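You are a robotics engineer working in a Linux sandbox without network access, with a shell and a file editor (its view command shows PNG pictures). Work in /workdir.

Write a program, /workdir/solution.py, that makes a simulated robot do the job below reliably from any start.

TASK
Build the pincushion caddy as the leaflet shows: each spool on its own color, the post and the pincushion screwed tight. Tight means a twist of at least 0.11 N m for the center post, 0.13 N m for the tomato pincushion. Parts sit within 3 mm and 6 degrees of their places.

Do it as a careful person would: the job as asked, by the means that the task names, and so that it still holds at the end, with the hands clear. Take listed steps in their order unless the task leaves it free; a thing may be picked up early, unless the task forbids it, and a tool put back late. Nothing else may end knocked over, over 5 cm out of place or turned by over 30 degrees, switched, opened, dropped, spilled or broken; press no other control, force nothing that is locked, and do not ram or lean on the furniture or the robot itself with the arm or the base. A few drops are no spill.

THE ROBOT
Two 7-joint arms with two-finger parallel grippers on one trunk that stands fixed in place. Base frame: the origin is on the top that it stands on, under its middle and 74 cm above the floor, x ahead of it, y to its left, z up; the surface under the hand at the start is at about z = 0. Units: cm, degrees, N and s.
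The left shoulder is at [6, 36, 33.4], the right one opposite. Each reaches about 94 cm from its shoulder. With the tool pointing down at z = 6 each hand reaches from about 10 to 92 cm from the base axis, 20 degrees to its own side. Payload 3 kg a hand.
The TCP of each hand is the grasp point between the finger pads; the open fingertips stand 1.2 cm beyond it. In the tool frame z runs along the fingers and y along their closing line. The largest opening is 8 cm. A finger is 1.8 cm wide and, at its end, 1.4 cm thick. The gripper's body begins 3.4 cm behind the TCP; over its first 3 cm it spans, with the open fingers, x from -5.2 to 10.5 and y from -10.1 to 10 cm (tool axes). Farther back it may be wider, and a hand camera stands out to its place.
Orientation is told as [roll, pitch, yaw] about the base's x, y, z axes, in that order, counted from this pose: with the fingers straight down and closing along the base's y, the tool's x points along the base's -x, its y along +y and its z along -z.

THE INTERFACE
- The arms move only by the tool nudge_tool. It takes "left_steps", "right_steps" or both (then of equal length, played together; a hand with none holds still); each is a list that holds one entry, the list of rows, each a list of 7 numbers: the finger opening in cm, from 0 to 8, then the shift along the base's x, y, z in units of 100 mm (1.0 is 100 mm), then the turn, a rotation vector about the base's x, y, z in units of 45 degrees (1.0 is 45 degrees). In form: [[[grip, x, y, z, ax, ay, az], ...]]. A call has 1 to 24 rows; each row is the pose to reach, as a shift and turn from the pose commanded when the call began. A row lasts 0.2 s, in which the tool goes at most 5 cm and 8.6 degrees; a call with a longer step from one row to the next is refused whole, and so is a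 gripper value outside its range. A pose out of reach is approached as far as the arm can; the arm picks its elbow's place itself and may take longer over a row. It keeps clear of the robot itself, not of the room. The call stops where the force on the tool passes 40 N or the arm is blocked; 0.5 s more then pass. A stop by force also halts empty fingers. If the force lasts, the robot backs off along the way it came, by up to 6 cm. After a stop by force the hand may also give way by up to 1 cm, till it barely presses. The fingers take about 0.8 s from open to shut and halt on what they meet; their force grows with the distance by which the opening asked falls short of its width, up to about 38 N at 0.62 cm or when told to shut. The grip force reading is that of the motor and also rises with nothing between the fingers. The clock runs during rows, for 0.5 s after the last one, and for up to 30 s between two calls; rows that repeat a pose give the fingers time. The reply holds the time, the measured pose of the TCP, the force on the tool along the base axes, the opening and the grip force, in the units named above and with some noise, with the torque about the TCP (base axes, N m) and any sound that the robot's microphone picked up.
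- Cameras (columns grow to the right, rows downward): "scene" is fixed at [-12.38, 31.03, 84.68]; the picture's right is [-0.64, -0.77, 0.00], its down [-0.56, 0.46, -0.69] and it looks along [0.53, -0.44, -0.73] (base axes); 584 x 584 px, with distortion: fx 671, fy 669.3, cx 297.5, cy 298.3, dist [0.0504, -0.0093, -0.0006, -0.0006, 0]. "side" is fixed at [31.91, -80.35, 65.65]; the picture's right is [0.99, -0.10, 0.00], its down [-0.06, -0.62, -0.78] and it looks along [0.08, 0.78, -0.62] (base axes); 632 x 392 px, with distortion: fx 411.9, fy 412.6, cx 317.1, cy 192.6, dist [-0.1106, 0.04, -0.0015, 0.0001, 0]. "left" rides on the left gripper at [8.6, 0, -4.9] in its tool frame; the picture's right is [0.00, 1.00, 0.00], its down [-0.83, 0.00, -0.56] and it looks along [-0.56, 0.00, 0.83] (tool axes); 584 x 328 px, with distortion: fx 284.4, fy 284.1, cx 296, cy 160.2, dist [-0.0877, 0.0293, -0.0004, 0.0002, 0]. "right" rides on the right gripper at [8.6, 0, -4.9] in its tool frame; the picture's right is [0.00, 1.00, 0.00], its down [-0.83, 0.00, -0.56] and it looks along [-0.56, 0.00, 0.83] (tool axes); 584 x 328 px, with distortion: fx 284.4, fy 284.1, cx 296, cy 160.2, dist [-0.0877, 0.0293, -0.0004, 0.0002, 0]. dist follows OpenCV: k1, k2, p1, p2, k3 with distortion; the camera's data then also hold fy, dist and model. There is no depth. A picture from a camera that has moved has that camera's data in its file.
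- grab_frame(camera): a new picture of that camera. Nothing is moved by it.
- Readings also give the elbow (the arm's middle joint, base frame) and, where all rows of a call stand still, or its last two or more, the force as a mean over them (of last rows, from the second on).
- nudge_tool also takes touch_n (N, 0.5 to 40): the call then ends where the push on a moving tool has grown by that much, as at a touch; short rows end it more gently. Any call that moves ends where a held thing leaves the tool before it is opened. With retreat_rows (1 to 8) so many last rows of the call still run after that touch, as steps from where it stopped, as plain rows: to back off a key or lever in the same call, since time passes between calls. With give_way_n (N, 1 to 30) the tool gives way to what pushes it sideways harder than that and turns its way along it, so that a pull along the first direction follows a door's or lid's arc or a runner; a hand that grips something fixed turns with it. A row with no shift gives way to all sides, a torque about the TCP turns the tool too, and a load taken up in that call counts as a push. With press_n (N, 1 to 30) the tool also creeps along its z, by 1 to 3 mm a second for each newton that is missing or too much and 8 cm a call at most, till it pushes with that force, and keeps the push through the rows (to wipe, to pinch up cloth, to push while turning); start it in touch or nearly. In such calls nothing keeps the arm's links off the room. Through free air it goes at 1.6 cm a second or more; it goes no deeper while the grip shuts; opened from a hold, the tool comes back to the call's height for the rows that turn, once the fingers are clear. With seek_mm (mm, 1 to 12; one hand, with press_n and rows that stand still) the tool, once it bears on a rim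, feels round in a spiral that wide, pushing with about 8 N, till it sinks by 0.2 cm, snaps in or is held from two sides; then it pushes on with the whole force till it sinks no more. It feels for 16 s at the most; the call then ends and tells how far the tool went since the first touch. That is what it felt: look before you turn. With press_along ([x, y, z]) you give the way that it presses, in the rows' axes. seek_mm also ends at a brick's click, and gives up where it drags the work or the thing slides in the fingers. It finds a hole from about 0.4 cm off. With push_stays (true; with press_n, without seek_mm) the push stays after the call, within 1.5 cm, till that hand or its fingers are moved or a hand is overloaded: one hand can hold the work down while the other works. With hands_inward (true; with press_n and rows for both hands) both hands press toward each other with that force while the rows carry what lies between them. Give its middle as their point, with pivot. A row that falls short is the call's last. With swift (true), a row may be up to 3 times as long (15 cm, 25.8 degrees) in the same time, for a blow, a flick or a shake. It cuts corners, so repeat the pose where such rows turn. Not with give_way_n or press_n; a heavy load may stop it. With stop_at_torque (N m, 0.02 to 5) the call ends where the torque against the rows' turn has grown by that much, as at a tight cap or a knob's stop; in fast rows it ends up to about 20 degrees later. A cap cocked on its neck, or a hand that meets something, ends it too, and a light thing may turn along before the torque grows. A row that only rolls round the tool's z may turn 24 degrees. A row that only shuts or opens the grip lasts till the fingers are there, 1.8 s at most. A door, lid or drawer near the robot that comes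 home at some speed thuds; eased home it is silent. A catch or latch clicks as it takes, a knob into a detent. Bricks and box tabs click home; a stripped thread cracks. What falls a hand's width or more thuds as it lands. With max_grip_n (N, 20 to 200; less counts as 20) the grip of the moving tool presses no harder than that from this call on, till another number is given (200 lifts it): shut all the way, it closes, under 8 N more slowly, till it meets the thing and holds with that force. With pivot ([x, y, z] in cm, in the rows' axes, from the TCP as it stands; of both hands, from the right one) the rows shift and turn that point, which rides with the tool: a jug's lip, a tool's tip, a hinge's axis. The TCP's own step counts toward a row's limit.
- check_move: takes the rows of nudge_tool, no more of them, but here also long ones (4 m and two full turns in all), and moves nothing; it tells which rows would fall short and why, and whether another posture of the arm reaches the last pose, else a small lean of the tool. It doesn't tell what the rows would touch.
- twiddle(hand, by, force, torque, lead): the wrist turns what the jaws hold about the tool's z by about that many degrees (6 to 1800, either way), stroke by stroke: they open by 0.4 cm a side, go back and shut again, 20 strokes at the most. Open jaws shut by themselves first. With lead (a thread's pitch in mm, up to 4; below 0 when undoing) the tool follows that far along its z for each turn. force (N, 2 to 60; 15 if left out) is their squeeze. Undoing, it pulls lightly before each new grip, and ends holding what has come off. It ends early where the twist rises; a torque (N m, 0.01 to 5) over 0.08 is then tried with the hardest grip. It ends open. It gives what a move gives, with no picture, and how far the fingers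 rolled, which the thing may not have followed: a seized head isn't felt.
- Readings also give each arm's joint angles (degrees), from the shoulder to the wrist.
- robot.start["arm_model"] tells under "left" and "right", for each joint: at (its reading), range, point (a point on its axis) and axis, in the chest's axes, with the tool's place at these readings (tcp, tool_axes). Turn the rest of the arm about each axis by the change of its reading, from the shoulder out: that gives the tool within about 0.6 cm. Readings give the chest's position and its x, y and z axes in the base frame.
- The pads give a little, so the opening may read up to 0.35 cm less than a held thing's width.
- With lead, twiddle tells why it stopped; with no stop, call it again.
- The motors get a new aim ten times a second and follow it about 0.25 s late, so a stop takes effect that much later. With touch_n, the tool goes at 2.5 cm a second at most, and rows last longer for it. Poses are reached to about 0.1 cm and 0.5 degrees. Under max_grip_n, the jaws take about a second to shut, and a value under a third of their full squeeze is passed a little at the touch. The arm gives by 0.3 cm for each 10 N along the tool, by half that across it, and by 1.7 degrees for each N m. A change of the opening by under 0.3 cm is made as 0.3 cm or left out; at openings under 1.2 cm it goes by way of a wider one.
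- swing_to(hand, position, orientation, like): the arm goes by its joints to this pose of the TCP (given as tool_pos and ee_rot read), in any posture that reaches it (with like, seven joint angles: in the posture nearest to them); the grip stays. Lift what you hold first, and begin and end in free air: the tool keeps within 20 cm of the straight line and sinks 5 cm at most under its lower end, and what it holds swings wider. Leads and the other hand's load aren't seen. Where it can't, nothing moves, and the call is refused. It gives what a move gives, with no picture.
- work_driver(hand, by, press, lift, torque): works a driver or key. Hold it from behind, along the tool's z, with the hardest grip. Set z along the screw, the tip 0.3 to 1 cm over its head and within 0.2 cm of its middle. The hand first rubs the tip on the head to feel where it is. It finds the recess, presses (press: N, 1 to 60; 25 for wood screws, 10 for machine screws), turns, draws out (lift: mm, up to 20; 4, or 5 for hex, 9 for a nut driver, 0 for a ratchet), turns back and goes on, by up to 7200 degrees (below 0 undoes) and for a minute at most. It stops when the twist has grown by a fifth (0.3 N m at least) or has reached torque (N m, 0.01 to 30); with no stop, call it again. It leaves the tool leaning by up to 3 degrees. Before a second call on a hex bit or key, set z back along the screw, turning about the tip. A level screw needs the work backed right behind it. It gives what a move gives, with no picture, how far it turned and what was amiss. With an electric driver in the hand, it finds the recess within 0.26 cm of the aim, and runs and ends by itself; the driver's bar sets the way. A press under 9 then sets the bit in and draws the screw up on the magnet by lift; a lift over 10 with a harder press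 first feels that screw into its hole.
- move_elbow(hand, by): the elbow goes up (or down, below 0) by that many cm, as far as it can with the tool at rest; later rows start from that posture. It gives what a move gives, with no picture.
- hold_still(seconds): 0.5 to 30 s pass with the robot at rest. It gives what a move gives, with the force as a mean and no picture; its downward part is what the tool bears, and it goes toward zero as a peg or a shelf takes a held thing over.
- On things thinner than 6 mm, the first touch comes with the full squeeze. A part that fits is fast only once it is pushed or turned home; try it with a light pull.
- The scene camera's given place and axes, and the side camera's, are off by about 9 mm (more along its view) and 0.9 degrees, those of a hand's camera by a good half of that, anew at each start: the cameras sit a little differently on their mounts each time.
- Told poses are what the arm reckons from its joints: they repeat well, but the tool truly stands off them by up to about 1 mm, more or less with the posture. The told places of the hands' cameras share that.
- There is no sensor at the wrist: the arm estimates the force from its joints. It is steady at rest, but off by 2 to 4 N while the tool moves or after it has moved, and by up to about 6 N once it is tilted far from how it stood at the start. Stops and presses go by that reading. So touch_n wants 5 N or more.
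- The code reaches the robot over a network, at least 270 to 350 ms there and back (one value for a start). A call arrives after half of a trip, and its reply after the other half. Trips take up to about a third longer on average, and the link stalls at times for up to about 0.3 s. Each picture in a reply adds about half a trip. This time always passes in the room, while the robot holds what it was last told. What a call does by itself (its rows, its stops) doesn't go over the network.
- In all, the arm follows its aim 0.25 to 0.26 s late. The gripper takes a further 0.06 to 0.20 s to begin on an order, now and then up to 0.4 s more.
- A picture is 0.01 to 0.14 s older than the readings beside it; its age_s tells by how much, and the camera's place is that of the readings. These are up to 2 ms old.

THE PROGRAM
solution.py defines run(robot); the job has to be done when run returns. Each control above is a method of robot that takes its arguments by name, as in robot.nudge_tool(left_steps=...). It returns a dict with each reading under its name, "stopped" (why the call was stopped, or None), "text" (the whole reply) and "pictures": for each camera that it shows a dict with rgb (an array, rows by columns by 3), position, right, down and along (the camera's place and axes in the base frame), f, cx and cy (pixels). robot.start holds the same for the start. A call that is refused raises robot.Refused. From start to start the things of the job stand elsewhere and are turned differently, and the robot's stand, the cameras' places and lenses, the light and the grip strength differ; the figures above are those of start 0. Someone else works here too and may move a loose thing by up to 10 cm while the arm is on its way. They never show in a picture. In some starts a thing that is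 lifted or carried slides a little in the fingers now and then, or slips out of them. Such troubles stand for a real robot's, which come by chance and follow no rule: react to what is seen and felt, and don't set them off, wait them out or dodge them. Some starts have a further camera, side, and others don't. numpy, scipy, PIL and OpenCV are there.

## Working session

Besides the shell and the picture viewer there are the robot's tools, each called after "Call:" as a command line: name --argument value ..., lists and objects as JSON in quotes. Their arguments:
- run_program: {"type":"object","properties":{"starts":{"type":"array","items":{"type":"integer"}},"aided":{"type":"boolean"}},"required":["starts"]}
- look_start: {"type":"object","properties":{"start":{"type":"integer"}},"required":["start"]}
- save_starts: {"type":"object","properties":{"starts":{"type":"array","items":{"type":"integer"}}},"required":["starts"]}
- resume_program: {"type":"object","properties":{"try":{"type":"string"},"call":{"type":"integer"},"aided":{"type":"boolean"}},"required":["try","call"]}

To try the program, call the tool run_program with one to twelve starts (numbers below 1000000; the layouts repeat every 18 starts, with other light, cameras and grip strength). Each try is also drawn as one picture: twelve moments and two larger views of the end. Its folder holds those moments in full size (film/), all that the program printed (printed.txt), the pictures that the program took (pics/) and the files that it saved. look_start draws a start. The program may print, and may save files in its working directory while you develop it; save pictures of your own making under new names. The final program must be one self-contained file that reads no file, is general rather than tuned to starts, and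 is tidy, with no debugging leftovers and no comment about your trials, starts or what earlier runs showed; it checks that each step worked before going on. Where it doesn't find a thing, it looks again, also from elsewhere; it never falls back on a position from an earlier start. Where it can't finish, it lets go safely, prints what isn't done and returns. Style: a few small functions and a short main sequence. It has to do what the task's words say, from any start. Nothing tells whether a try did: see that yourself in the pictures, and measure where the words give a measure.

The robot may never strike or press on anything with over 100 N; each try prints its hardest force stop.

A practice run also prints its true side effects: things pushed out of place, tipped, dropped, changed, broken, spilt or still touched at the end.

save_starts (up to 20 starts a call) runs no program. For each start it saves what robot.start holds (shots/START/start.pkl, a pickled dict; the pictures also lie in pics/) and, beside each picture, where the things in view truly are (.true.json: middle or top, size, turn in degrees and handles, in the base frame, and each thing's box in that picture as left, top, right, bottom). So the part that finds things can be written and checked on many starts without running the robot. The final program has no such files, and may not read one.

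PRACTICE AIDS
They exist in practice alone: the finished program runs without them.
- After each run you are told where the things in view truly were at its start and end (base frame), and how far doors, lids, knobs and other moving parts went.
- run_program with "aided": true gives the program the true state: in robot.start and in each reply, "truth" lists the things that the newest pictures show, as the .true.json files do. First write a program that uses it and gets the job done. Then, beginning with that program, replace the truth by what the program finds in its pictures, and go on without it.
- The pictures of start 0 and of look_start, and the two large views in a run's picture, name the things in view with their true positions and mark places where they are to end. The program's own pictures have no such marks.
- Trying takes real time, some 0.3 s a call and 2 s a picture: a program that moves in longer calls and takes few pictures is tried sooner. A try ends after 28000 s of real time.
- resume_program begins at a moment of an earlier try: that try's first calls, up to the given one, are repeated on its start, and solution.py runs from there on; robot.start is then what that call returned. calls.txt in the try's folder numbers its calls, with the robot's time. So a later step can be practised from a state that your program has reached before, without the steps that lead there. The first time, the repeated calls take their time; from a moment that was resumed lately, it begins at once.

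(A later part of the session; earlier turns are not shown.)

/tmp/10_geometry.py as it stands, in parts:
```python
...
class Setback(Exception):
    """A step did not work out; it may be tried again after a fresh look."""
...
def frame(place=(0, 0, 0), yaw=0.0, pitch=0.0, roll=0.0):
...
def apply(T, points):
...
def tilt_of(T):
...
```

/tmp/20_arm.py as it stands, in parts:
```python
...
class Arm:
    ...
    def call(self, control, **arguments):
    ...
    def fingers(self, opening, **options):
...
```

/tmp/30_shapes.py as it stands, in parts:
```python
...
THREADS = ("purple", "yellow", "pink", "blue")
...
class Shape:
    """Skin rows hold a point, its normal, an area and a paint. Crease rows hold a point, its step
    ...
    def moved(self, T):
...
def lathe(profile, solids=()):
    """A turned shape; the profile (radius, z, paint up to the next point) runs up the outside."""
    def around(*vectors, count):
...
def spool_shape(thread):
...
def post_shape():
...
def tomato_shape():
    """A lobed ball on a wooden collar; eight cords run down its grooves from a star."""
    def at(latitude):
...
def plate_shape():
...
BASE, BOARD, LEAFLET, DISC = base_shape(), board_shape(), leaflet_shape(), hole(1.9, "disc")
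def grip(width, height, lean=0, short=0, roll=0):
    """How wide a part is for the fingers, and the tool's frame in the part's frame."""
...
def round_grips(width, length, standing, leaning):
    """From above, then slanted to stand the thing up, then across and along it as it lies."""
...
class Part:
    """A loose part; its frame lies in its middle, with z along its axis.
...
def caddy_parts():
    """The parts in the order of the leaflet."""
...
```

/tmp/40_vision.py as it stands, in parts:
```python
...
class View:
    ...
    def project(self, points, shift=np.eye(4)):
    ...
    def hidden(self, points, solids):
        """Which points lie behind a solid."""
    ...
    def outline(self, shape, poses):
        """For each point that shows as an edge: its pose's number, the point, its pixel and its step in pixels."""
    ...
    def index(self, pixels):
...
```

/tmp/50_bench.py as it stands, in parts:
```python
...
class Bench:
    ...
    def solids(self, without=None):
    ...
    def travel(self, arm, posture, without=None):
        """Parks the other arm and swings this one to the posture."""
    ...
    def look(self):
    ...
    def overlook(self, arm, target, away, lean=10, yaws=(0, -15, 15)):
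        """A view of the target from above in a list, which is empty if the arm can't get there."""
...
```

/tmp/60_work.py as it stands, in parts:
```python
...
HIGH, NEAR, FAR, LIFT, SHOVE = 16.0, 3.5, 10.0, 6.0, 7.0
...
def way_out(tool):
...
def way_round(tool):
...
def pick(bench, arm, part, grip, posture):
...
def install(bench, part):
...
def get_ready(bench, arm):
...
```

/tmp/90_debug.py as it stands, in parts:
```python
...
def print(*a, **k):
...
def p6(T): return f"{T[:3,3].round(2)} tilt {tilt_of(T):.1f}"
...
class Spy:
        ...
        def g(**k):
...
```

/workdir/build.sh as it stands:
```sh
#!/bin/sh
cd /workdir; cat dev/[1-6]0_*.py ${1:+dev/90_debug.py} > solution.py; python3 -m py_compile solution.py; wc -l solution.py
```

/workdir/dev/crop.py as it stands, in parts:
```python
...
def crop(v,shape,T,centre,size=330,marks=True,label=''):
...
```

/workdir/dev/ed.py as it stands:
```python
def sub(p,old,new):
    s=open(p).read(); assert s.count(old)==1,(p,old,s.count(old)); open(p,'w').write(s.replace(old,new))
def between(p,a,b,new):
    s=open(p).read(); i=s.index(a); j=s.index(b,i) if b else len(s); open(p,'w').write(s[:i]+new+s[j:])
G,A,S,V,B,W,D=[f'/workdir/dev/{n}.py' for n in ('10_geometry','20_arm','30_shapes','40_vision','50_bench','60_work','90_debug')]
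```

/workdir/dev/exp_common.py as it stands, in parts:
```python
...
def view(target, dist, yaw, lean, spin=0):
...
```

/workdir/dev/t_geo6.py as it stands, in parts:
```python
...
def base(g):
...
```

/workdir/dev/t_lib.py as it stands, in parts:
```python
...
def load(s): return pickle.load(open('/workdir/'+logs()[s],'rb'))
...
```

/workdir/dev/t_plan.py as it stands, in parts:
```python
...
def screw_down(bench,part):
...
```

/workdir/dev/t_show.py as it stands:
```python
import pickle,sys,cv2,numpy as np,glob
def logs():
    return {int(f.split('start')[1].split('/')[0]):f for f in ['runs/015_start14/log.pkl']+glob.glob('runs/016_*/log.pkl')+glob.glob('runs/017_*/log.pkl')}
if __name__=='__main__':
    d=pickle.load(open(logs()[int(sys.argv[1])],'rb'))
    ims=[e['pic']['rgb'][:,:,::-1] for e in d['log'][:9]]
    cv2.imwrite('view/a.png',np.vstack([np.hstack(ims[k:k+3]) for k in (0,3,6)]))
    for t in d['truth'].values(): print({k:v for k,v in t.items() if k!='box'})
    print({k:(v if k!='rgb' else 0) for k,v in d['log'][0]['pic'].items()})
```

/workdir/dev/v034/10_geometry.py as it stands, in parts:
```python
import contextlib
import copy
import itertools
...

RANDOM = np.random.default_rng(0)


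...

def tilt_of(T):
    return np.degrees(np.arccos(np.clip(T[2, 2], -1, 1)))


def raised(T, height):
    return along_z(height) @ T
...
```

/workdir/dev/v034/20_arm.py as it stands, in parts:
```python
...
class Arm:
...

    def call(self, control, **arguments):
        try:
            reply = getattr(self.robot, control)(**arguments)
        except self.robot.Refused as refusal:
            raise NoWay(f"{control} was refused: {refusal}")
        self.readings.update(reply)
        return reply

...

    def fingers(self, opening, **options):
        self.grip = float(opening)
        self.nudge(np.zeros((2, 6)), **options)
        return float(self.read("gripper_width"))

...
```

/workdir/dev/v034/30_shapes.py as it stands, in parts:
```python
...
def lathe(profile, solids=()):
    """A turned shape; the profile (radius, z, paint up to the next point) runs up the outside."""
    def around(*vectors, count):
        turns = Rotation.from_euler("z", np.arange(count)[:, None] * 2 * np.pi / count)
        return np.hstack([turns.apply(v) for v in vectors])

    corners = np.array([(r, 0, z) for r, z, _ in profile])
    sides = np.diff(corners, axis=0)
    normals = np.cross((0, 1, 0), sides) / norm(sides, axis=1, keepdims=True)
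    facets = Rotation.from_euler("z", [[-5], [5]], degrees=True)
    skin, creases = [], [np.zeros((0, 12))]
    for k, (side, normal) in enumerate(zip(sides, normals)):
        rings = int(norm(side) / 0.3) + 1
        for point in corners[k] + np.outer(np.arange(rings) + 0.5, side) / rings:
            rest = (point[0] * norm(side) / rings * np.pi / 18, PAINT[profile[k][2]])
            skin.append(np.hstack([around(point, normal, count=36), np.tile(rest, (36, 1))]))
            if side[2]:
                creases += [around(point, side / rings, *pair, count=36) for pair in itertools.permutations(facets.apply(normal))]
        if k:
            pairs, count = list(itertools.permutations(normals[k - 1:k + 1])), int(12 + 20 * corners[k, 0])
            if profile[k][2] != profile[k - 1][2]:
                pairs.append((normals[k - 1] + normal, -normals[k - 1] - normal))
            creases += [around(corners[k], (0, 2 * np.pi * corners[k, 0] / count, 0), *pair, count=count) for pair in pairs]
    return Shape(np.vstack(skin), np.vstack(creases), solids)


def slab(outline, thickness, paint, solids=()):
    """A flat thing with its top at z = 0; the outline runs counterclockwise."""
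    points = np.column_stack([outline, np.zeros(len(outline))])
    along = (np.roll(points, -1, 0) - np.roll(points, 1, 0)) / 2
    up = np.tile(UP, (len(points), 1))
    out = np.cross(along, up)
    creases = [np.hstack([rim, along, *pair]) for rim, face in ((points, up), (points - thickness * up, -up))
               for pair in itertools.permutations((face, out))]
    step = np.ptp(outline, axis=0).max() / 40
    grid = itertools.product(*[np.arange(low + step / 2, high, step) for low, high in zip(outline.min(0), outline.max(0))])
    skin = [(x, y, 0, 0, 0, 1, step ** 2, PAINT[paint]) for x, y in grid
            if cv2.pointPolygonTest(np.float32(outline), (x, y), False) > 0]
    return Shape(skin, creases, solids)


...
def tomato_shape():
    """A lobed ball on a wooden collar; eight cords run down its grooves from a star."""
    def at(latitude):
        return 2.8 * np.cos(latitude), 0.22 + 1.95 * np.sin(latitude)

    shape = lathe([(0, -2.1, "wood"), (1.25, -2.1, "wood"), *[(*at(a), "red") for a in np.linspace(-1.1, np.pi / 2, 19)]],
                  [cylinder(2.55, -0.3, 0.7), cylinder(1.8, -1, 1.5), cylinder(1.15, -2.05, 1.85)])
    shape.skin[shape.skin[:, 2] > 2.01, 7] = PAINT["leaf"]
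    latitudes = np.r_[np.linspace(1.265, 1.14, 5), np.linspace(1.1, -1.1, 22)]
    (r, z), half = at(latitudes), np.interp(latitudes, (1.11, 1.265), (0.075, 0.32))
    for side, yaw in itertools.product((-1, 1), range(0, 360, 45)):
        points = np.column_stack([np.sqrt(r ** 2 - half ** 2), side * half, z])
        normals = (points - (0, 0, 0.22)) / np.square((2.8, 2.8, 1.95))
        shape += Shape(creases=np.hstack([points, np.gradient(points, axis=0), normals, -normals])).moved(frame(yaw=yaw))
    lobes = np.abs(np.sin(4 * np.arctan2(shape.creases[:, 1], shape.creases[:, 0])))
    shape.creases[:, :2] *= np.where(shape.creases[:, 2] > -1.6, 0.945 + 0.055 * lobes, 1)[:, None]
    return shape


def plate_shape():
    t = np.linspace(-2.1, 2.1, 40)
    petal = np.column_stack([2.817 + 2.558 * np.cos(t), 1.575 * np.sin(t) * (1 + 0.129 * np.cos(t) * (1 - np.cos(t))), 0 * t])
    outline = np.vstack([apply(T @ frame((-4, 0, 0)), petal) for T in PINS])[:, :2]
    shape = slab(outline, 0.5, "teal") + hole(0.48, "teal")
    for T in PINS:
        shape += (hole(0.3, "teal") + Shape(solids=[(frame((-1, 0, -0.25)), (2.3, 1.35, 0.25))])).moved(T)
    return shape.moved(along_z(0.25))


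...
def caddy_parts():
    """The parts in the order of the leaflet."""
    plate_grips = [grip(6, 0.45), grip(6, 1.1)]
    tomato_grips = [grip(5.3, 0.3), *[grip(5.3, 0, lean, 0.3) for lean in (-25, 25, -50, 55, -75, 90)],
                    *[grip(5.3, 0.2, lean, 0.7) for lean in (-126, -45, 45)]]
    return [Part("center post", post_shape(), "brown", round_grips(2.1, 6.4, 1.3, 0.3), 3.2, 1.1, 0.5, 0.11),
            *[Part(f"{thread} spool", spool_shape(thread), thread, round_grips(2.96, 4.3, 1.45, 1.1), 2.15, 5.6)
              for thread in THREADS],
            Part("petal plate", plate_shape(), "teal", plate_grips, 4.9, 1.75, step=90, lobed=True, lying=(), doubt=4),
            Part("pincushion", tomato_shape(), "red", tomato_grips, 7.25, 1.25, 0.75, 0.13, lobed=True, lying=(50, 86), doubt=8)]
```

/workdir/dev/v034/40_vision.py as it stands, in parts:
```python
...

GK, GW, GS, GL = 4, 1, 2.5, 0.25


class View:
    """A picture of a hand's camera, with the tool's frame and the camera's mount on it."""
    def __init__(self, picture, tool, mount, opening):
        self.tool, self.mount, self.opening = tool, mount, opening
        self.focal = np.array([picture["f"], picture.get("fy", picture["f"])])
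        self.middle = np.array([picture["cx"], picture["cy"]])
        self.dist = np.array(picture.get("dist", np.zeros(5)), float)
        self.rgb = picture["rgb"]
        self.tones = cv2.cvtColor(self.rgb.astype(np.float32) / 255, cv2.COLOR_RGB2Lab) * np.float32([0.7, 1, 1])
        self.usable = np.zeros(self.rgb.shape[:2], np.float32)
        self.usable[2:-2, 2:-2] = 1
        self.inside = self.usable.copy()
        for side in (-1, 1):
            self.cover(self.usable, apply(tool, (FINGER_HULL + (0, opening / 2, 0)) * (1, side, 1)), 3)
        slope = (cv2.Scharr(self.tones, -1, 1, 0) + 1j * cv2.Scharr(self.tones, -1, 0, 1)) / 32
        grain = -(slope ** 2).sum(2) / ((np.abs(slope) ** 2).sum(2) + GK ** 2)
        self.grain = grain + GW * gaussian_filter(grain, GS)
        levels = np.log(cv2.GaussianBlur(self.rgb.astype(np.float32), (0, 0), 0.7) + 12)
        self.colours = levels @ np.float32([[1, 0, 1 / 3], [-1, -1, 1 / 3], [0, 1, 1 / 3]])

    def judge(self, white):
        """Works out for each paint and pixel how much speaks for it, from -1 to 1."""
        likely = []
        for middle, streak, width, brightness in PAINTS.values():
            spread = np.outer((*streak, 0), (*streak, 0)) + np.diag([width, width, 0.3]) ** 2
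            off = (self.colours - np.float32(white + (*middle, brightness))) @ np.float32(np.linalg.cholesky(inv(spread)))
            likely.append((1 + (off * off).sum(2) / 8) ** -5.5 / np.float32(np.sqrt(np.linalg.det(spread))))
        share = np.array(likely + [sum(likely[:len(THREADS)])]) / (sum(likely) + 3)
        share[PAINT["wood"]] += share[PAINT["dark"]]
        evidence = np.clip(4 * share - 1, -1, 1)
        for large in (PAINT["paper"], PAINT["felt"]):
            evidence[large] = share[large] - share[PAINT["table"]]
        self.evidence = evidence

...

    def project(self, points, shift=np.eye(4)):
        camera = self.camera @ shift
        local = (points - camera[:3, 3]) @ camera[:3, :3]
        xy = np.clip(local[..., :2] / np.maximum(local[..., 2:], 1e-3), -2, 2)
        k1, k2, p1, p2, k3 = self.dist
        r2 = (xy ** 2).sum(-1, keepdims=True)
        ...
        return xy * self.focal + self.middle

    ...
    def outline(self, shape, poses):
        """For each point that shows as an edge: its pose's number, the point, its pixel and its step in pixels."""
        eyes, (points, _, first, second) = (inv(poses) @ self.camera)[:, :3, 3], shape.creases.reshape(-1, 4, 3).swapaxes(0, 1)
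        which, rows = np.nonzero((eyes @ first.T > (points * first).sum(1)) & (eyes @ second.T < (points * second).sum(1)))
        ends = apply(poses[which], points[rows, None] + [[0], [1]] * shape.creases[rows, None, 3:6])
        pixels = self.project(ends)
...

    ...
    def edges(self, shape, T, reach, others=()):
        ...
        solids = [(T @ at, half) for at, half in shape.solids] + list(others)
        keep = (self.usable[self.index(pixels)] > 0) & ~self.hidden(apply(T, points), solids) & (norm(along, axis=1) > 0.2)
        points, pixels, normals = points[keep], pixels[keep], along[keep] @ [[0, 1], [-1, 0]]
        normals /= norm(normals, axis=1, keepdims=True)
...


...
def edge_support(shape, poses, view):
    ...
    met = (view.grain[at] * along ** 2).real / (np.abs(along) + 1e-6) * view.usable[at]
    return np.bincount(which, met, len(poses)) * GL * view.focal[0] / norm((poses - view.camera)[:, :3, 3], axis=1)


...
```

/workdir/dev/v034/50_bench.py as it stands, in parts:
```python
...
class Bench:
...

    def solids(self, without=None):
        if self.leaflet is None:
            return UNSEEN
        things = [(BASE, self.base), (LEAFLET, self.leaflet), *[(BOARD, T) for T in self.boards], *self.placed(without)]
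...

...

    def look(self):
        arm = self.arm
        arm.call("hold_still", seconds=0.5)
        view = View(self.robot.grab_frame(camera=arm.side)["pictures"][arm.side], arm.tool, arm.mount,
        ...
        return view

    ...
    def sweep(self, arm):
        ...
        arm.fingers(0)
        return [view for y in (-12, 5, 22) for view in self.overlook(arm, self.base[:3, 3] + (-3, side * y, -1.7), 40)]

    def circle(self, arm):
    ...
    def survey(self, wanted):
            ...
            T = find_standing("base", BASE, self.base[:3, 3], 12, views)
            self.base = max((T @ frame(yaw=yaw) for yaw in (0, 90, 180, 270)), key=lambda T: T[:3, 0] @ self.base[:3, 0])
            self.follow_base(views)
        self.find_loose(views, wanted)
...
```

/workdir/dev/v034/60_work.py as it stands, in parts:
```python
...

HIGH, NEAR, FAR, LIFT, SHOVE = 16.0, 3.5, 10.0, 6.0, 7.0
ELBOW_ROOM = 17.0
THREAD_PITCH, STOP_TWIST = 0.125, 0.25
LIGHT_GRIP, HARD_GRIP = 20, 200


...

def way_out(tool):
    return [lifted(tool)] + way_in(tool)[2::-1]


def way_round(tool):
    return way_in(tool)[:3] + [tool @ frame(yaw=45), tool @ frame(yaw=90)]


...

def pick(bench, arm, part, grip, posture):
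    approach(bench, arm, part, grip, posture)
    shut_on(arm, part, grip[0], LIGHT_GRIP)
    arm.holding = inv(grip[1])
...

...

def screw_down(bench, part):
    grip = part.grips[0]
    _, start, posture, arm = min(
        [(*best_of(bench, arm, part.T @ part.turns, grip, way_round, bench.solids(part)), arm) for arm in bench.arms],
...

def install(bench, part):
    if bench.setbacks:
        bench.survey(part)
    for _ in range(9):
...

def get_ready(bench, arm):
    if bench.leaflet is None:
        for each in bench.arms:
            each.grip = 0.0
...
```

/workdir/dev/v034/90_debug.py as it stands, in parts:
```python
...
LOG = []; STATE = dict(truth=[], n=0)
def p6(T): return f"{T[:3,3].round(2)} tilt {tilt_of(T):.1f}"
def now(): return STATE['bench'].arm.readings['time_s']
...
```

```bash
cd /workdir && python3 - <<'E'
import sys; sys.path.insert(0,'dev')
from ed import *
sub(G,'import contextlib\n','''"""Builds the pincushion caddy: the post, four spools on their colours, the petal plate and the pincushion.

Each hand's camera is first calibrated on the base. Things are then found by laying models of their shapes
over the pictures. A part that lies is stood up before it is set on, and every step is checked by sight or feel.
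"""
import contextlib
''')
sub(G,'''def tilt_of(T):
    return np.degrees(np.arccos(np.clip(T[2, 2], -1, 1)))


''','')
sub(D,'def p6(T):','def tilt_of(T): return np.degrees(np.arccos(np.clip(T[2, 2], -1, 1)))\ndef p6(T):')
sub(G,'''RANDOM = np.random.default_rng(0)
''','''RANDOM = np.random.default_rng(0)
''')
# arm
sub(A,'''    def call(self, control, **arguments):
''','''    def call(self, control, **arguments):
        """Uses a control of the robot and keeps its readings."""
''')
sub(A,'''    def fingers(self, opening, **options):
''','''    def fingers(self, opening, **options):
        """Opens or shuts the fingers; gives the opening that they reach."""
''')
# shapes
sub(S,'''                creases += [around(point, side / rings, *pair, count=36) for pair in itertools.permutations(facets.apply(normal))]
''','''                pairs = itertools.permutations(facets.apply(normal))
                creases += [around(point, side / rings, *pair, count=36) for pair in pairs]
''')
sub(S,'''            creases += [around(corners[k], (0, 2 * np.pi * corners[k, 0] / count, 0), *pair, count=count) for pair in pairs]
''','''            step = (0, 2 * np.pi * corners[k, 0] / count, 0)
            creases += [around(corners[k], step, *pair, count=count) for pair in pairs]
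''')
sub(S,'''    grid = itertools.product(*[np.arange(low + step / 2, high, step) for low, high in zip(outline.min(0), outline.max(0))])
''','''    grid = itertools.product(*[np.arange(values.min() + step / 2, values.max(), step) for values in outline.T])
''')
sub(S,'''    shape = lathe([(0, -2.1, "wood"), (1.25, -2.1, "wood"), *[(*at(a), "red") for a in np.linspace(-1.1, np.pi / 2, 19)]],
''','''    ball = [(*at(latitude), "red") for latitude in np.linspace(-1.1, np.pi / 2, 19)]
    shape = lathe([(0, -2.1, "wood"), (1.25, -2.1, "wood"), *ball],
''')
sub(S,'''        shape += Shape(creases=np.hstack([points, np.gradient(points, axis=0), normals, -normals])).moved(frame(yaw=yaw))
''','''        cord = np.hstack([points, np.gradient(points, axis=0), normals, -normals])
        shape += Shape(creases=cord).moved(frame(yaw=yaw))
''')
sub(S,'''def plate_shape():
    t = np.linspace(-2.1, 2.1, 40)
    petal = np.column_stack([2.817 + 2.558 * np.cos(t), 1.575 * np.sin(t) * (1 + 0.129 * np.cos(t) * (1 - np.cos(t))), 0 * t])
''','''def plate_shape():
    """Four petals with a hole for each pin, round a hole for the post's stud."""
    t = np.linspace(-2.1, 2.1, 40)
    cos, sin = np.cos(t), np.sin(t)
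    petal = np.column_stack([2.817 + 2.558 * cos, 1.575 * sin * (1 + 0.129 * cos * (1 - cos)), 0 * t])
''')
sub(S,'''            Part("pincushion", tomato_shape(), "red", tomato_grips, 7.25, 1.25, 0.75, 0.13, lobed=True, lying=(50, 86), doubt=8)]
''','''            Part("pincushion", tomato_shape(), "red", tomato_grips, seat=7.25, entry=1.25, rest=0.75, twist=0.13,
                 lobed=True, lying=(50, 86), doubt=8)]
''')
sub(S,'''    return [Part("center post", post_shape(), "brown", round_grips(2.1, 6.4, 1.3, 0.3), 3.2, 1.1, 0.5, 0.11),
            *[Part(f"{thread} spool", spool_shape(thread), thread, round_grips(2.96, 4.3, 1.45, 1.1), 2.15, 5.6)
              for thread in THREADS],
            Part("petal plate", plate_shape(), "teal", plate_grips, 4.9, 1.75, step=90, lobed=True, lying=(), doubt=4),
''','''    return [Part("center post", post_shape(), "brown", post_grips, seat=3.2, entry=1.1, rest=0.5, twist=0.11),
            *[Part(f"{thread} spool", spool_shape(thread), thread, spool_grips, seat=2.15, entry=5.6)
              for thread in THREADS],
            Part("petal plate", plate_shape(), "teal", plate_grips, seat=4.9, entry=1.75,
                 step=90, lobed=True, lying=(), doubt=4),
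''')
sub(S,'''    plate_grips = [grip(6, 0.45), grip(6, 1.1)]
''','''    post_grips, spool_grips = round_grips(2.1, 6.4, 1.3, 0.3), round_grips(2.96, 4.3, 1.45, 1.1)
    plate_grips = [grip(6, 0.45), grip(6, 1.1)]
''')
# vision
sub(V,'''

GK, GW, GS, GL = 4, 1, 2.5, 0.25
''','')
sub(V,'''.sum(2) + GK ** 2)
        self.grain = grain + GW * gaussian_filter(grain, GS)
''','''.sum(2) + 16)
        self.grain = grain + gaussian_filter(grain, 2.5)
''')
sub(V,'''    return np.bincount(which, met, len(poses)) * GL * view.focal[0] / norm((poses - view.camera)[:, :3, 3], axis=1)
''','''    band = 0.25 * view.focal[0] / norm((poses - view.camera)[:, :3, 3], axis=1)
    return np.bincount(which, met, len(poses)) * band
''')
sub(V,'''            off = (self.colours - np.float32(white + (*middle, brightness))) @ np.float32(np.linalg.cholesky(inv(spread)))
''','''            off = self.colours - np.float32(white + (*middle, brightness))
            off = off @ np.float32(np.linalg.cholesky(inv(spread)))
''')
sub(V,'''        eyes, (points, _, first, second) = (inv(poses) @ self.camera)[:, :3, 3], shape.creases.reshape(-1, 4, 3).swapaxes(0, 1)
        which, rows = np.nonzero((eyes @ first.T > (points * first).sum(1)) & (eyes @ second.T < (points * second).sum(1)))
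''','''        eyes = (inv(poses) @ self.camera)[:, :3, 3]
        points, _, first, second = shape.creases.reshape(-1, 4, 3).swapaxes(0, 1)
        faces_first, faces_second = (eyes @ normals.T > (points * normals).sum(1) for normals in (first, second))
        which, rows = np.nonzero(faces_first & ~faces_second)
''')
sub(V,'''        keep = (self.usable[self.index(pixels)] > 0) & ~self.hidden(apply(T, points), solids) & (norm(along, axis=1) > 0.2)
''','''        keep = (self.usable[self.index(pixels)] > 0) & (norm(along, axis=1) > 0.2)
        keep &= ~self.hidden(apply(T, points), solids)
''')
sub(V,'''    def project(self, points, shift=np.eye(4)):
''','''    def project(self, points, shift=np.eye(4)):
        """The pixels of the points, with the camera moved by the shift."""
''')
# bench
sub(B,'''            self.base = max((T @ frame(yaw=yaw) for yaw in (0, 90, 180, 270)), key=lambda T: T[:3, 0] @ self.base[:3, 0])
''','''            turns = [T @ frame(yaw=yaw) for yaw in (0, 90, 180, 270)]
            self.base = max(turns, key=lambda turn: turn[:3, 0] @ self.base[:3, 0])
''')
sub(B,'''        return [view for y in (-12, 5, 22) for view in self.overlook(arm, self.base[:3, 3] + (-3, side * y, -1.7), 40)]
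''','''        views = [view for y in (-12, 5, 22) for view in self.overlook(arm, self.base[:3, 3] + (-3, side * y, -1.7), 40)]
        if not views:
            raise Setback(f"the {arm.side} hand can't get over the boards")
        return views
''')
sub(B,'''    def look(self):
''','''    def look(self):
        """A view from the working hand, at rest."""
''')
sub(B,'''    def solids(self, without=None):
''','''    def solids(self, without=None):
        """All that the arms have to keep clear of."""
''')
# work
sub(W,'''HIGH, NEAR, FAR, LIFT, SHOVE = 16.0, 3.5, 10.0, 6.0, 7.0
ELBOW_ROOM = 17.0
THREAD_PITCH, STOP_TWIST = 0.125, 0.25
LIGHT_GRIP, HARD_GRIP = 20, 200
''','''HIGH, LIFT = 16.0, 6.0                  # the height for travel, and the first lift
FAR, NEAR = 10.0, 3.5                   # from how far the hand looks at what it is about to grasp
ELBOW_ROOM, SHOVE = 17.0, 7.0           # how near a part may be in the hand's way, and how far it is pushed
THREAD_PITCH, STOP_TWIST = 0.125, 0.25  # cm a turn, and the N m at which a long stroke ends
LIGHT_GRIP, HARD_GRIP = 20, 200         # N
''')
sub(W,'''def pick(bench, arm, part, grip, posture):
''','''def pick(bench, arm, part, grip, posture):
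    """Grasps the part and lifts it to the height for travel."""
''')
sub(W,'''def screw_down(bench, part):
''','''def screw_down(bench, part):
    """Screws the part tight, and looks that it has come down to its seat."""
''')
sub(W,'''def install(bench, part):
''','''def install(bench, part):
    """Works at the part until it is seen on its seat, and is tight if it has a thread."""
''')
sub(W,'''def get_ready(bench, arm):
''','''def get_ready(bench, arm):
    """Takes the hands up into free air at first, then calibrates the arm's camera and finds all things with it."""
''')
sub(W,'''def way_out(tool):
''','''def way_out(tool):
    """The frames by which the hand sets a part down, and leaves it."""
''')
sub(W,'''def way_round(tool):
''','''def way_round(tool):
    """The frames by which the hand comes to a part, and turns it."""
''')
E
awk 'length>120 {print FILENAME":"FNR": "length": "$0}' dev/[1-6]0_*.py
cat dev/v034/[1-6]0_*.py > /tmp/old_sol.py; ./build.sh; export OMP_NUM_THREADS=1 OPENBLAS_NUM_THREADS=1; python3 - <<'E'
import sys; sys.path[:0]=['/tmp','/workdir']
import old_sol as o, solution as n, numpy as np
for a,b in zip(o.caddy_parts(),n.caddy_parts()):
    print(a.name, np.allclose(a.shape.skin,b.shape.skin), np.allclose(a.shape.creases,b.shape.creases), [np.allclose(getattr(a,k),getattr(b,k)) for k in ('seat','entry','rest','twist','lying','doubt','freedom','turns')], all(np.allclose(g[1],h[1]) for g,h in zip(a.grips,b.grips)))
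for k in 'BASE BOARD LEAFLET DISC'.split(): print(k,np.allclose(getattr(o,k).skin,getattr(n,k).skin),np.allclose(getattr(o,k).creases,getattr(n,k).creases))
E
grep -n "GK\|GW\|GS\|GL\|tilt_of" dev/t_off.py dev/t_plan.py dev/t_lib.py | head
```

```text
1332 solution.py
center post True True [True, True, True, True, True, True, True, True] True
purple spool True True [True, True, True, True, True, True, True, True] True
yellow spool True True [True, True, True, True, True, True, True, True] True
pink spool True True [True, True, True, True, True, True, True, True] True
blue spool True True [True, True, True, True, True, True, True, True] True
petal plate True True [True, True, True, True, True, True, True, True] True
pincushion True True [True, True, True, True, True, True, True, True] True
BASE True True
BOARD True True
LEAFLET True True
DISC True True
dev/t_off.py:36:            out+=f"| {p.name[:3]} {norm(c-p.T[:3,3]):.1f}/{min(abs(tilt_of(p.T)-t['tilt']),abs(180-tilt_of(p.T)-t['tilt'])):.0f}"
```

Call:
run_program --starts '[109,110,112,116,117,120]'

```text
start 109: the program ran to its end; ended at 1451 s after 644 calls; force stops 0; side effects: none; picture: runs/035_start109/film.png
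truly, at the start (base frame, cm): silk spool middle [38.1, 28.0, 1.4], turned 172.0 degrees; silk spool middle [17.8, 10.2, 3.2], turned 8.0 degrees; silk spool middle [26.8, 16.3, 3.2], turned 94.0 degrees; silk spool middle [19.0, 16.9, 3.2], turned 30.0 degrees; petal plate middle [32.0, -23.0, 2.5], turned -90.0 degrees; center post middle [18.2, -26.8, 2.1], turned -53.0 degrees; tomato pincushion middle [16.7, -23.6, 3.1], turned 100.0 degrees; caddy leaflet middle [55.1, -8.1, 13.3], turned -91.0 degrees; caddy parts board middle [27.0, -23.5, 1.1], turned -90.0 degrees; caddy base middle [27.0, -4.0, 3.8], turned -90.0 degrees; caddy cutting mat middle [27.0, -4.0, 0.2], turned -90.0 degrees
truly, at the end (base frame, cm): silk spool middle [24.1, -6.8, 3.8], turned 87.0 degrees; silk spool middle [29.8, -1.2, 3.8], turned -1.0 degrees; silk spool middle [29.7, -6.8, 3.8], turned 51.0 degrees; silk spool middle [24.2, -1.0, 3.8], turned 48.0 degrees; petal plate middle [26.9, -3.9, 6.6], turned -91.0 degrees; center post middle [27.0, -4.0, 4.9], turned 65.0 degrees; tomato pincushion middle [27.0, -4.0, 8.9], turned -51.0 degrees
The center post is tight at 0.23 N m.
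Setback: the base isn't where it was.
The pincushion is tight at 0.31 N m.
The caddy is built.

start 110: the program ran to its end; ended at 1340 s after 628 calls; force stops 0; side effects: none; picture: runs/035_start110/film.png
truly, at the start (base frame, cm): silk spool middle [33.4, 24.2, 3.2], turned -21.0 degrees; silk spool middle [19.7, 21.4, 3.2], turned 56.0 degrees; silk spool middle [10.9, 20.0, 1.4], turned 82.0 degrees; silk spool middle [36.5, 31.1, 3.2], turned 47.0 degrees; petal plate middle [32.0, -13.0, 2.5], turned -90.0 degrees; center post middle [34.8, -20.1, 4.2], turned -29.0 degrees; tomato pincushion middle [16.1, -14.3, 3.1], turned 95.0 degrees; caddy leaflet middle [53.4, 10.0, 13.3], turned -83.0 degrees; caddy spool board middle [27.0, 25.5, 0.5], turned -90.0 degrees; caddy parts board middle [27.0, -13.5, 1.1], turned -90.0 degrees; caddy base middle [27.0, 6.0, 3.8], turned -90.0 degrees; caddy cutting mat middle [27.0, 6.0, 0.2], turned -90.0 degrees
truly, at the end (base frame, cm): silk spool middle [24.2, 3.4, 3.8], turned -20.0 degrees; silk spool middle [30.1, 8.8, 3.8], turned -51.0 degrees; silk spool middle [29.8, 3.1, 3.8], turned -151.0 degrees; silk spool middle [24.5, 9.0, 3.8], turned -30.0 degrees; petal plate middle [27.1, 6.0, 6.6], turned -93.0 degrees; center post middle [27.1, 6.0, 4.9], turned -121.0 degrees; tomato pincushion middle [27.1, 6.0, 8.9], turned 113.0 degrees
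The center post is tight at 0.24 N m.
The pincushion is tight at 0.34 N m.
The caddy is built.

start 112: the program ran to its end; ended at 1325 s after 589 calls; force stops 0; side effects: none; picture: runs/035_start112/film.png
truly, at the start (base frame, cm): silk spool middle [43.8, 21.9, 3.2], turned -12.0 degrees; silk spool middle [21.9, 8.9, 3.2], turned -172.0 degrees; silk spool middle [16.0, 27.3, 1.4], turned -97.0 degrees; silk spool middle [25.2, 17.9, 3.2], turned -125.0 degrees; petal plate middle [37.2, -24.3, 2.5], turned -89.0 degrees; center post middle [38.7, -33.4, 4.2], turned -53.0 degrees; tomato pincushion middle [22.1, -27.7, 3.1], turned -32.0 degrees; caddy leaflet middle [58.3, 5.3, 13.3], turned -94.0 degrees; caddy spool board middle [32.0, 15.5, 0.5], turned -90.0 degrees; caddy parts board middle [32.2, -24.9, 1.1], turned -89.0 degrees; caddy base middle [32.0, -4.0, 3.8], turned -90.0 degrees; caddy cutting mat middle [32.0, -4.0, 0.2], turned -90.0 degrees
truly, at the end (base frame, cm): silk spool middle [29.0, -6.7, 3.8], turned -133.0 degrees; silk spool middle [34.8, -1.0, 3.8], turned 88.0 degrees; silk spool middle [34.8, -6.8, 3.8], turned -160.0 degrees; silk spool middle [29.2, -1.0, 3.8], turned -90.0 degrees; petal plate middle [31.9, -3.9, 6.6], turned -91.0 degrees; center post middle [31.9, -3.9, 4.9], turned -31.0 degrees; tomato pincushion middle [31.9, -3.9, 8.9], turned -13.0 degrees
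The center post is tight at 0.27 N m.
Setback: the purple spool isn't where it was.
The pincushion is tight at 0.32 N m.
The caddy is built.

start 116: the program ran to its end; ended at 1431 s after 628 calls; force stops 0; side effects: none; picture: runs/035_start116/film.png
truly, at the start (base frame, cm): silk spool middle [43.9, 12.9, 1.7], turned -179.0 degrees; silk spool middle [35.6, 38.0, 1.4], turned -173.0 degrees; silk spool middle [23.8, 20.6, 3.2], turned -64.0 degrees; silk spool middle [40.5, 22.5, 3.2], turned -77.0 degrees; petal plate middle [37.0, -15.7, 2.5], turned -94.0 degrees; center post middle [30.1, -23.5, 4.2], turned -46.0 degrees; tomato pincushion middle [21.6, -20.2, 3.1], turned 95.0 degrees; caddy leaflet middle [61.3, 8.1, 13.3], turned -88.0 degrees; caddy spool board middle [32.0, 25.5, 0.5], turned -90.0 degrees; caddy base middle [32.0, 6.0, 3.8], turned -90.0 degrees; caddy cutting mat middle [32.0, 6.0, 0.2], turned -90.0 degrees; caddy parts board middle [32.0, -15.8, 1.1], turned -94.0 degrees
truly, at the end (base frame, cm): silk spool middle [29.1, 3.2, 3.8], turned -140.0 degrees; silk spool middle [34.9, 9.0, 3.8], turned -142.0 degrees; silk spool middle [34.8, 3.2, 3.8], turned -42.0 degrees; silk spool middle [29.1, 9.0, 3.8], turned -87.0 degrees; petal plate middle [31.9, 6.1, 6.6], turned -91.0 degrees; center post middle [31.9, 6.1, 4.9], turned 80.0 degrees; tomato pincushion middle [31.9, 6.1, 8.9], turned 95.0 degrees
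The center post is tight at 0.20 N m.
Setback: the yellow spool doesn't sit well in the fingers.
Setback: the yellow spool isn't where it was.
The pincushion is tight at 0.38 N m.
The caddy is built.

start 117: the program ran to its end; ended at 1228 s after 572 calls; force stops 0; side effects: none; picture: runs/035_start117/film.png
truly, at the start (base frame, cm): silk spool middle [32.5, 20.2, 3.2], turned 16.0 degrees; silk spool middle [24.1, 22.3, 3.2], turned -119.0 degrees; silk spool middle [25.9, 7.1, 3.2], turned -161.0 degrees; silk spool middle [39.3, 18.8, 3.2], turned 44.0 degrees; petal plate middle [37.4, -23.1, 2.5], turned -90.0 degrees; center post middle [21.7, -15.4, 4.2], turned -101.0 degrees; tomato pincushion middle [21.7, -23.6, 3.1], turned 145.0 degrees; caddy leaflet middle [59.4, -5.1, 13.3], turned -87.0 degrees; caddy parts board middle [32.4, -23.6, 1.1], turned -90.0 degrees; caddy spool board middle [32.1, 16.2, 0.5], turned -92.0 degrees; caddy base middle [32.0, -4.0, 3.8], turned -90.0 degrees; caddy cutting mat middle [32.0, -4.0, 0.2], turned -90.0 degrees
truly, at the end (base frame, cm): silk spool middle [28.9, -6.5, 3.8], turned -86.0 degrees; silk spool middle [35.0, -1.2, 3.8], turned 136.0 degrees; silk spool middle [34.6, -6.8, 3.8], turned -127.0 degrees; silk spool middle [29.4, -0.8, 3.8], turned 131.0 degrees; petal plate middle [31.9, -3.9, 6.6], turned -94.0 degrees; center post middle [31.9, -3.9, 4.9], turned -52.0 degrees; tomato pincushion middle [31.9, -3.9, 8.9], turned 80.0 degrees
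The center post is tight at 0.23 N m.
The pincushion is tight at 0.33 N m.
The caddy is built.

start 120: the program ran to its end; ended at 1251 s after 577 calls; force stops 0; side effects: none; picture: runs/035_start120/film.png
truly, at the start (base frame, cm): silk spool middle [21.8, 29.1, 1.4], turned 5.0 degrees; silk spool middle [20.6, 20.3, 3.2], turned 62.0 degrees; silk spool middle [31.8, 20.4, 3.2], turned -179.0 degrees; silk spool middle [43.6, 11.9, 3.2], turned 130.0 degrees; petal plate middle [37.2, -23.2, 2.5], turned -90.0 degrees; center post middle [20.4, -16.5, 4.2], turned 60.0 degrees; tomato pincushion middle [23.7, -22.8, 3.1], turned 150.0 degrees; caddy leaflet middle [60.4, -10.0, 13.3], turned -89.0 degrees; caddy spool board middle [32.0, 15.5, 0.5], turned -90.0 degrees; caddy parts board middle [32.2, -23.7, 1.1], turned -90.0 degrees; caddy base middle [32.0, -4.0, 3.8], turned -90.0 degrees; caddy cutting mat middle [32.0, -4.0, 0.2], turned -90.0 degrees
truly, at the end (base frame, cm): silk spool middle [29.0, -6.8, 3.8], turned -85.0 degrees; silk spool middle [34.7, -1.0, 3.8], turned -34.0 degrees; silk spool middle [34.7, -6.7, 3.8], turned 151.0 degrees; silk spool middle [29.1, -1.1, 3.8], turned -34.0 degrees; petal plate middle [31.9, -3.8, 6.6], turned -91.0 degrees; center post middle [31.9, -3.9, 4.9], turned 55.0 degrees; tomato pincushion middle [31.9, -3.9, 8.9], turned 114.0 degrees
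The center post is tight at 0.24 N m.
The pincushion is tight at 0.38 N m.
The caddy is built.
```

```bash
cd /workdir && ls runs/035_start109 runs/035_start109/film; ls runs/035_start109/pics | head -8; ls runs/035_start109/pics | wc -l; ls runs/035_start109/pics | tail -4; cat runs/035_start109/pics/000_scene.json | head -c 700
```

```text
runs/035_start109:
calls.txt
film
film.png
pics
printed.txt
solution.py

runs/035_start109/film:
00_0s.png
01_35s.png
02_101s.png
03_142s.png
04_246s.png
05_359s.png
06_445s.png
07_612s.png
08_848s.png
09_1063s.png
10_1241s.png
11_1451s.png
000_left.json
000_left.png
000_right.json
000_right.png
000_scene.json
000_scene.png
000_side.json
000_side.png
198
581_left.json
581_left.png
697_left.json
697_left.png
{"position": [37.98, 63.03, 78.43], "right": [-0.9999, 0.0136, 0.0], "down": [0.0102, 0.7547, -0.656], "along": [-0.0089, -0.6559, -0.7548], "f": 574.3, "cx": 297.5, "cy": 298.3, "fy": 572.8, "dist": [0.0504, -0.0093, -0.0006, -0.0006, 0], "model": "radial", "age_s": 0.038}
```

```bash
cd /workdir && cat > dev/ends.py <<'E'
"""first and last scene frames round the base, and the program's own picture after the last spool"""
import sys, glob, json, numpy as np, cv2
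from PIL import Image, ImageDraw
rows=[]
for a in sys.argv[1:]:
    r,x,y=a.split(',')
    d=f'/workdir/runs/{r}'
    c=json.load(open(d+'/pics/000_scene.json'))
    p=np.array([float(x),float(y),4.0])-c['position']
    u=c['cx']+c['f']*(p@c['right'])/(p@c['along']); v=c['cy']+c['f']*(p@c['down'])/(p@c['along'])
    h=c['f']*10/(p@c['along'])
    fs=sorted(glob.glob(d+'/film/*.png'))
    row=[]
    for f in (fs[0],fs[2],fs[-3],fs[-2],fs[-1]):
        im=Image.open(f).convert('RGB'); s=im.width/584
        im=im.crop([int(t*s) for t in (u-h,v-h,u+h,v+h)]).resize((300,300),Image.LANCZOS)
        ImageDraw.Draw(im).text((3,3),r[4:]+' '+f.split('_')[-1][:-4],fill=(255,255,0))
        row.append(np.array(im))
    rows.append(np.hstack(row))
Image.fromarray(np.vstack(rows)).save('/workdir/view/a.png')
E
python3 dev/ends.py 035_start109,27,-4 035_start110,27,6 035_start112,32,-4 035_start116,32,6 035_start117,32,-4 035_start120,32,-4
```

```text
(no output)
```

View /workdir/view/a.png

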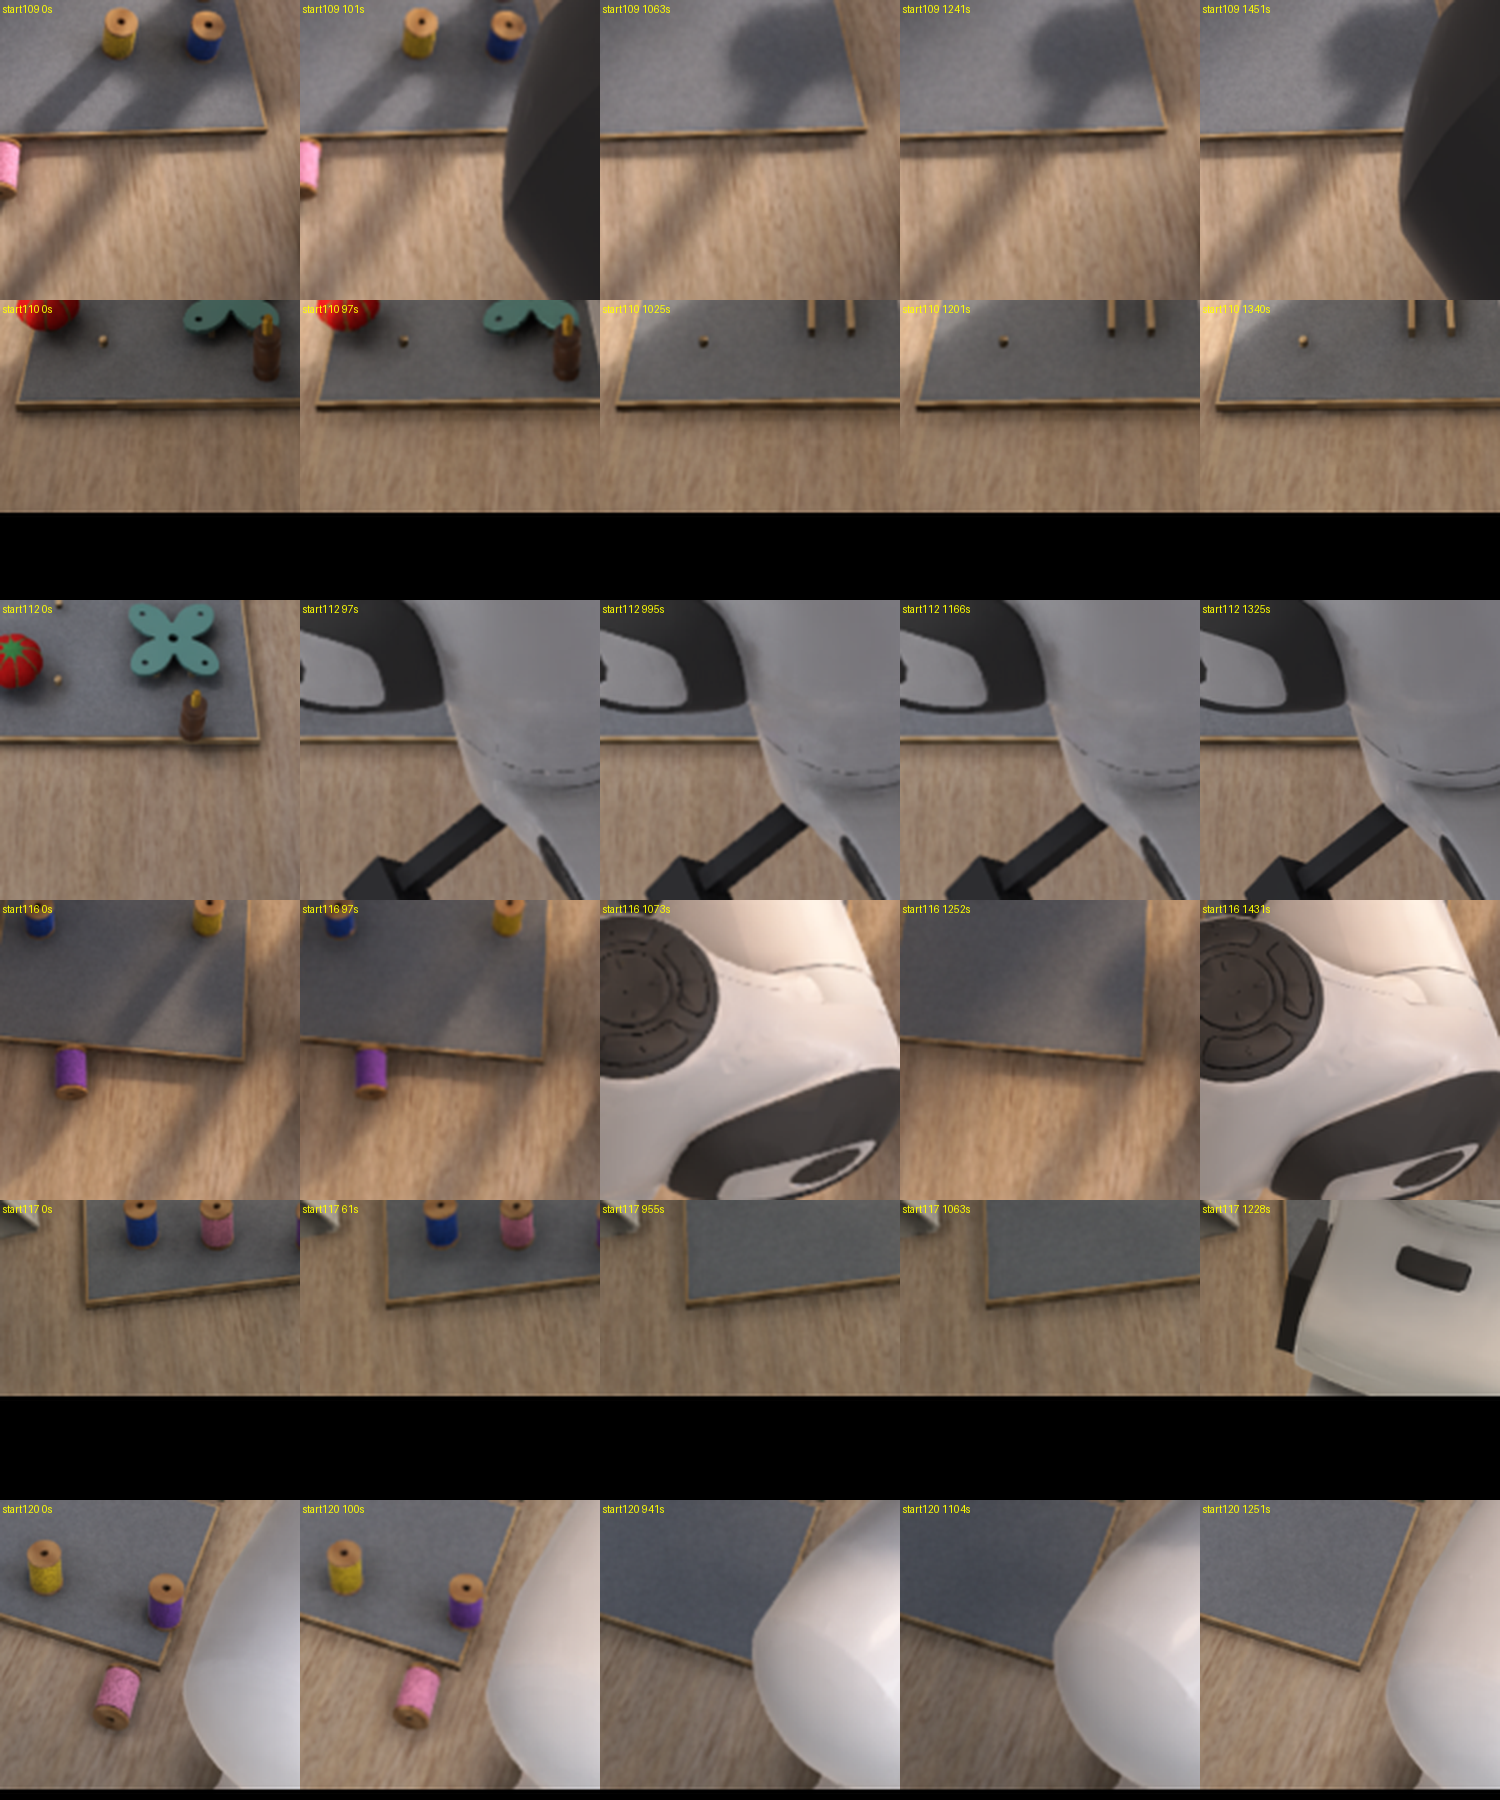

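```bash
cd /workdir && python3 -c "
from PIL import Image
import glob
for r in ('109','110'):
    print(Image.open(glob.glob(f'runs/035_start{r}/film/*.png')[0]).size, Image.open(f'runs/035_start{r}/pics/000_scene.png').size)
"; ls runs/035_start110/pics | tail -40 | tr '\n' ' '
```

```text
(640, 400) (584, 584)
(640, 400) (584, 584)
418_right.json 418_right.png 424_right.json 424_right.png 428_right.json 428_right.png 432_right.json 432_right.png 440_right.json 440_right.png 444_right.json 444_right.png 447_right.json 447_right.png 454_right.json 454_right.png 457_right.json 457_right.png 460_right.json 460_right.png 468_right.json 468_right.png 477_left.json 477_left.png 480_left.json 480_left.png 486_left.json 486_left.png 489_left.json 489_left.png 492_left.json 492_left.png 500_left.json 500_left.png 504_left.json 504_left.png 507_left.json 507_left.png 682_left.json 682_left.png 
```

View /workdir/runs/035_start117/film/11_1228s.png

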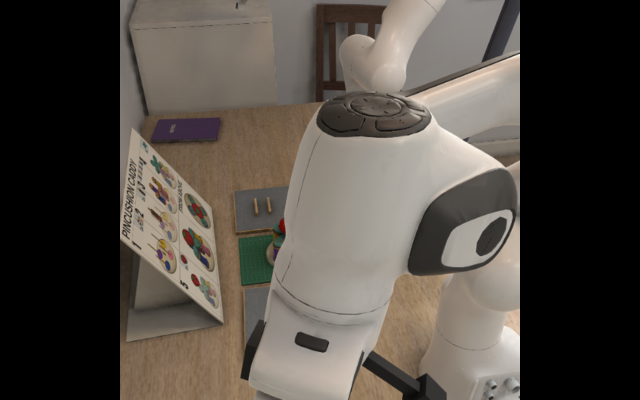

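```bash
cd /workdir && cat > dev/ends.py <<'E'
"""the program's own pictures of the bare base and of the end, with the pins numbered"""
import sys, glob, json, numpy as np, cv2
from PIL import Image, ImageDraw
def proj(c,p):
    p=np.array(p,float)-c['position']; z=p@c['along']
    return c['cx']+c['f']*(p@c['right'])/z, c['cy']+c['f']*(p@c['down'])/z, z
def tile(f,x,y,z,tag):
    c=json.load(open(f[:-4]+'.json')); u,v,d=proj(c,(x,y,z)); h=c['f']*7.5/d
    im=Image.open(f).convert('RGB').crop([int(t) for t in (u-h,v-h,u+h,v+h)]).resize((260,260),Image.LANCZOS)
    dr=ImageDraw.Draw(im); dr.text((3,3),tag,fill=(255,255,0))
    for k,(a,b) in enumerate(((1,1),(-1,1),(-1,-1),(1,-1))):
        p=proj(c,(x+a*4.6,y+b*4.6,1.7)); q=((p[0]-u+h)*130/h,(p[1]-v+h)*130/h)
        dr.text(q,str(k+1),fill=(255,255,255),font_size=20,anchor='mm',stroke_width=2,stroke_fill=(0,0,0))
    return np.array(im)
rows=[]
for a in sys.argv[1:]:
    r,x,y=a.split(','); x,y=float(x),float(y)
    fs=[f for f in sorted(glob.glob(f'/workdir/runs/{r}/pics/*.png'),key=lambda f:int(f.split('/')[-1].split('_')[0])) if 'left' in f[-10:] or 'right' in f[-10:]]
    def good(f):
        c=json.load(open(f[:-4]+'.json')); u,v,d=proj(c,(x,y,3)); return 120<u<460 and 40<v<290 and 0<d<32
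    g=[f for f in fs if good(f)]
    rows.append(np.hstack([tile(f,x,y,3,r[4:]+' '+f.split('/')[-1][:-4]) for f in (g[1],g[-9],g[-8],g[-7],g[-5],g[-1])]))
Image.fromarray(np.vstack(rows)).save('/workdir/view/a.png')
E
python3 dev/ends.py 035_start109,27,-4 035_start110,27,6 035_start112,32,-4 035_start116,32,6 035_start117,32,-4 035_start120,32,-4
```

```text
(no output)
```

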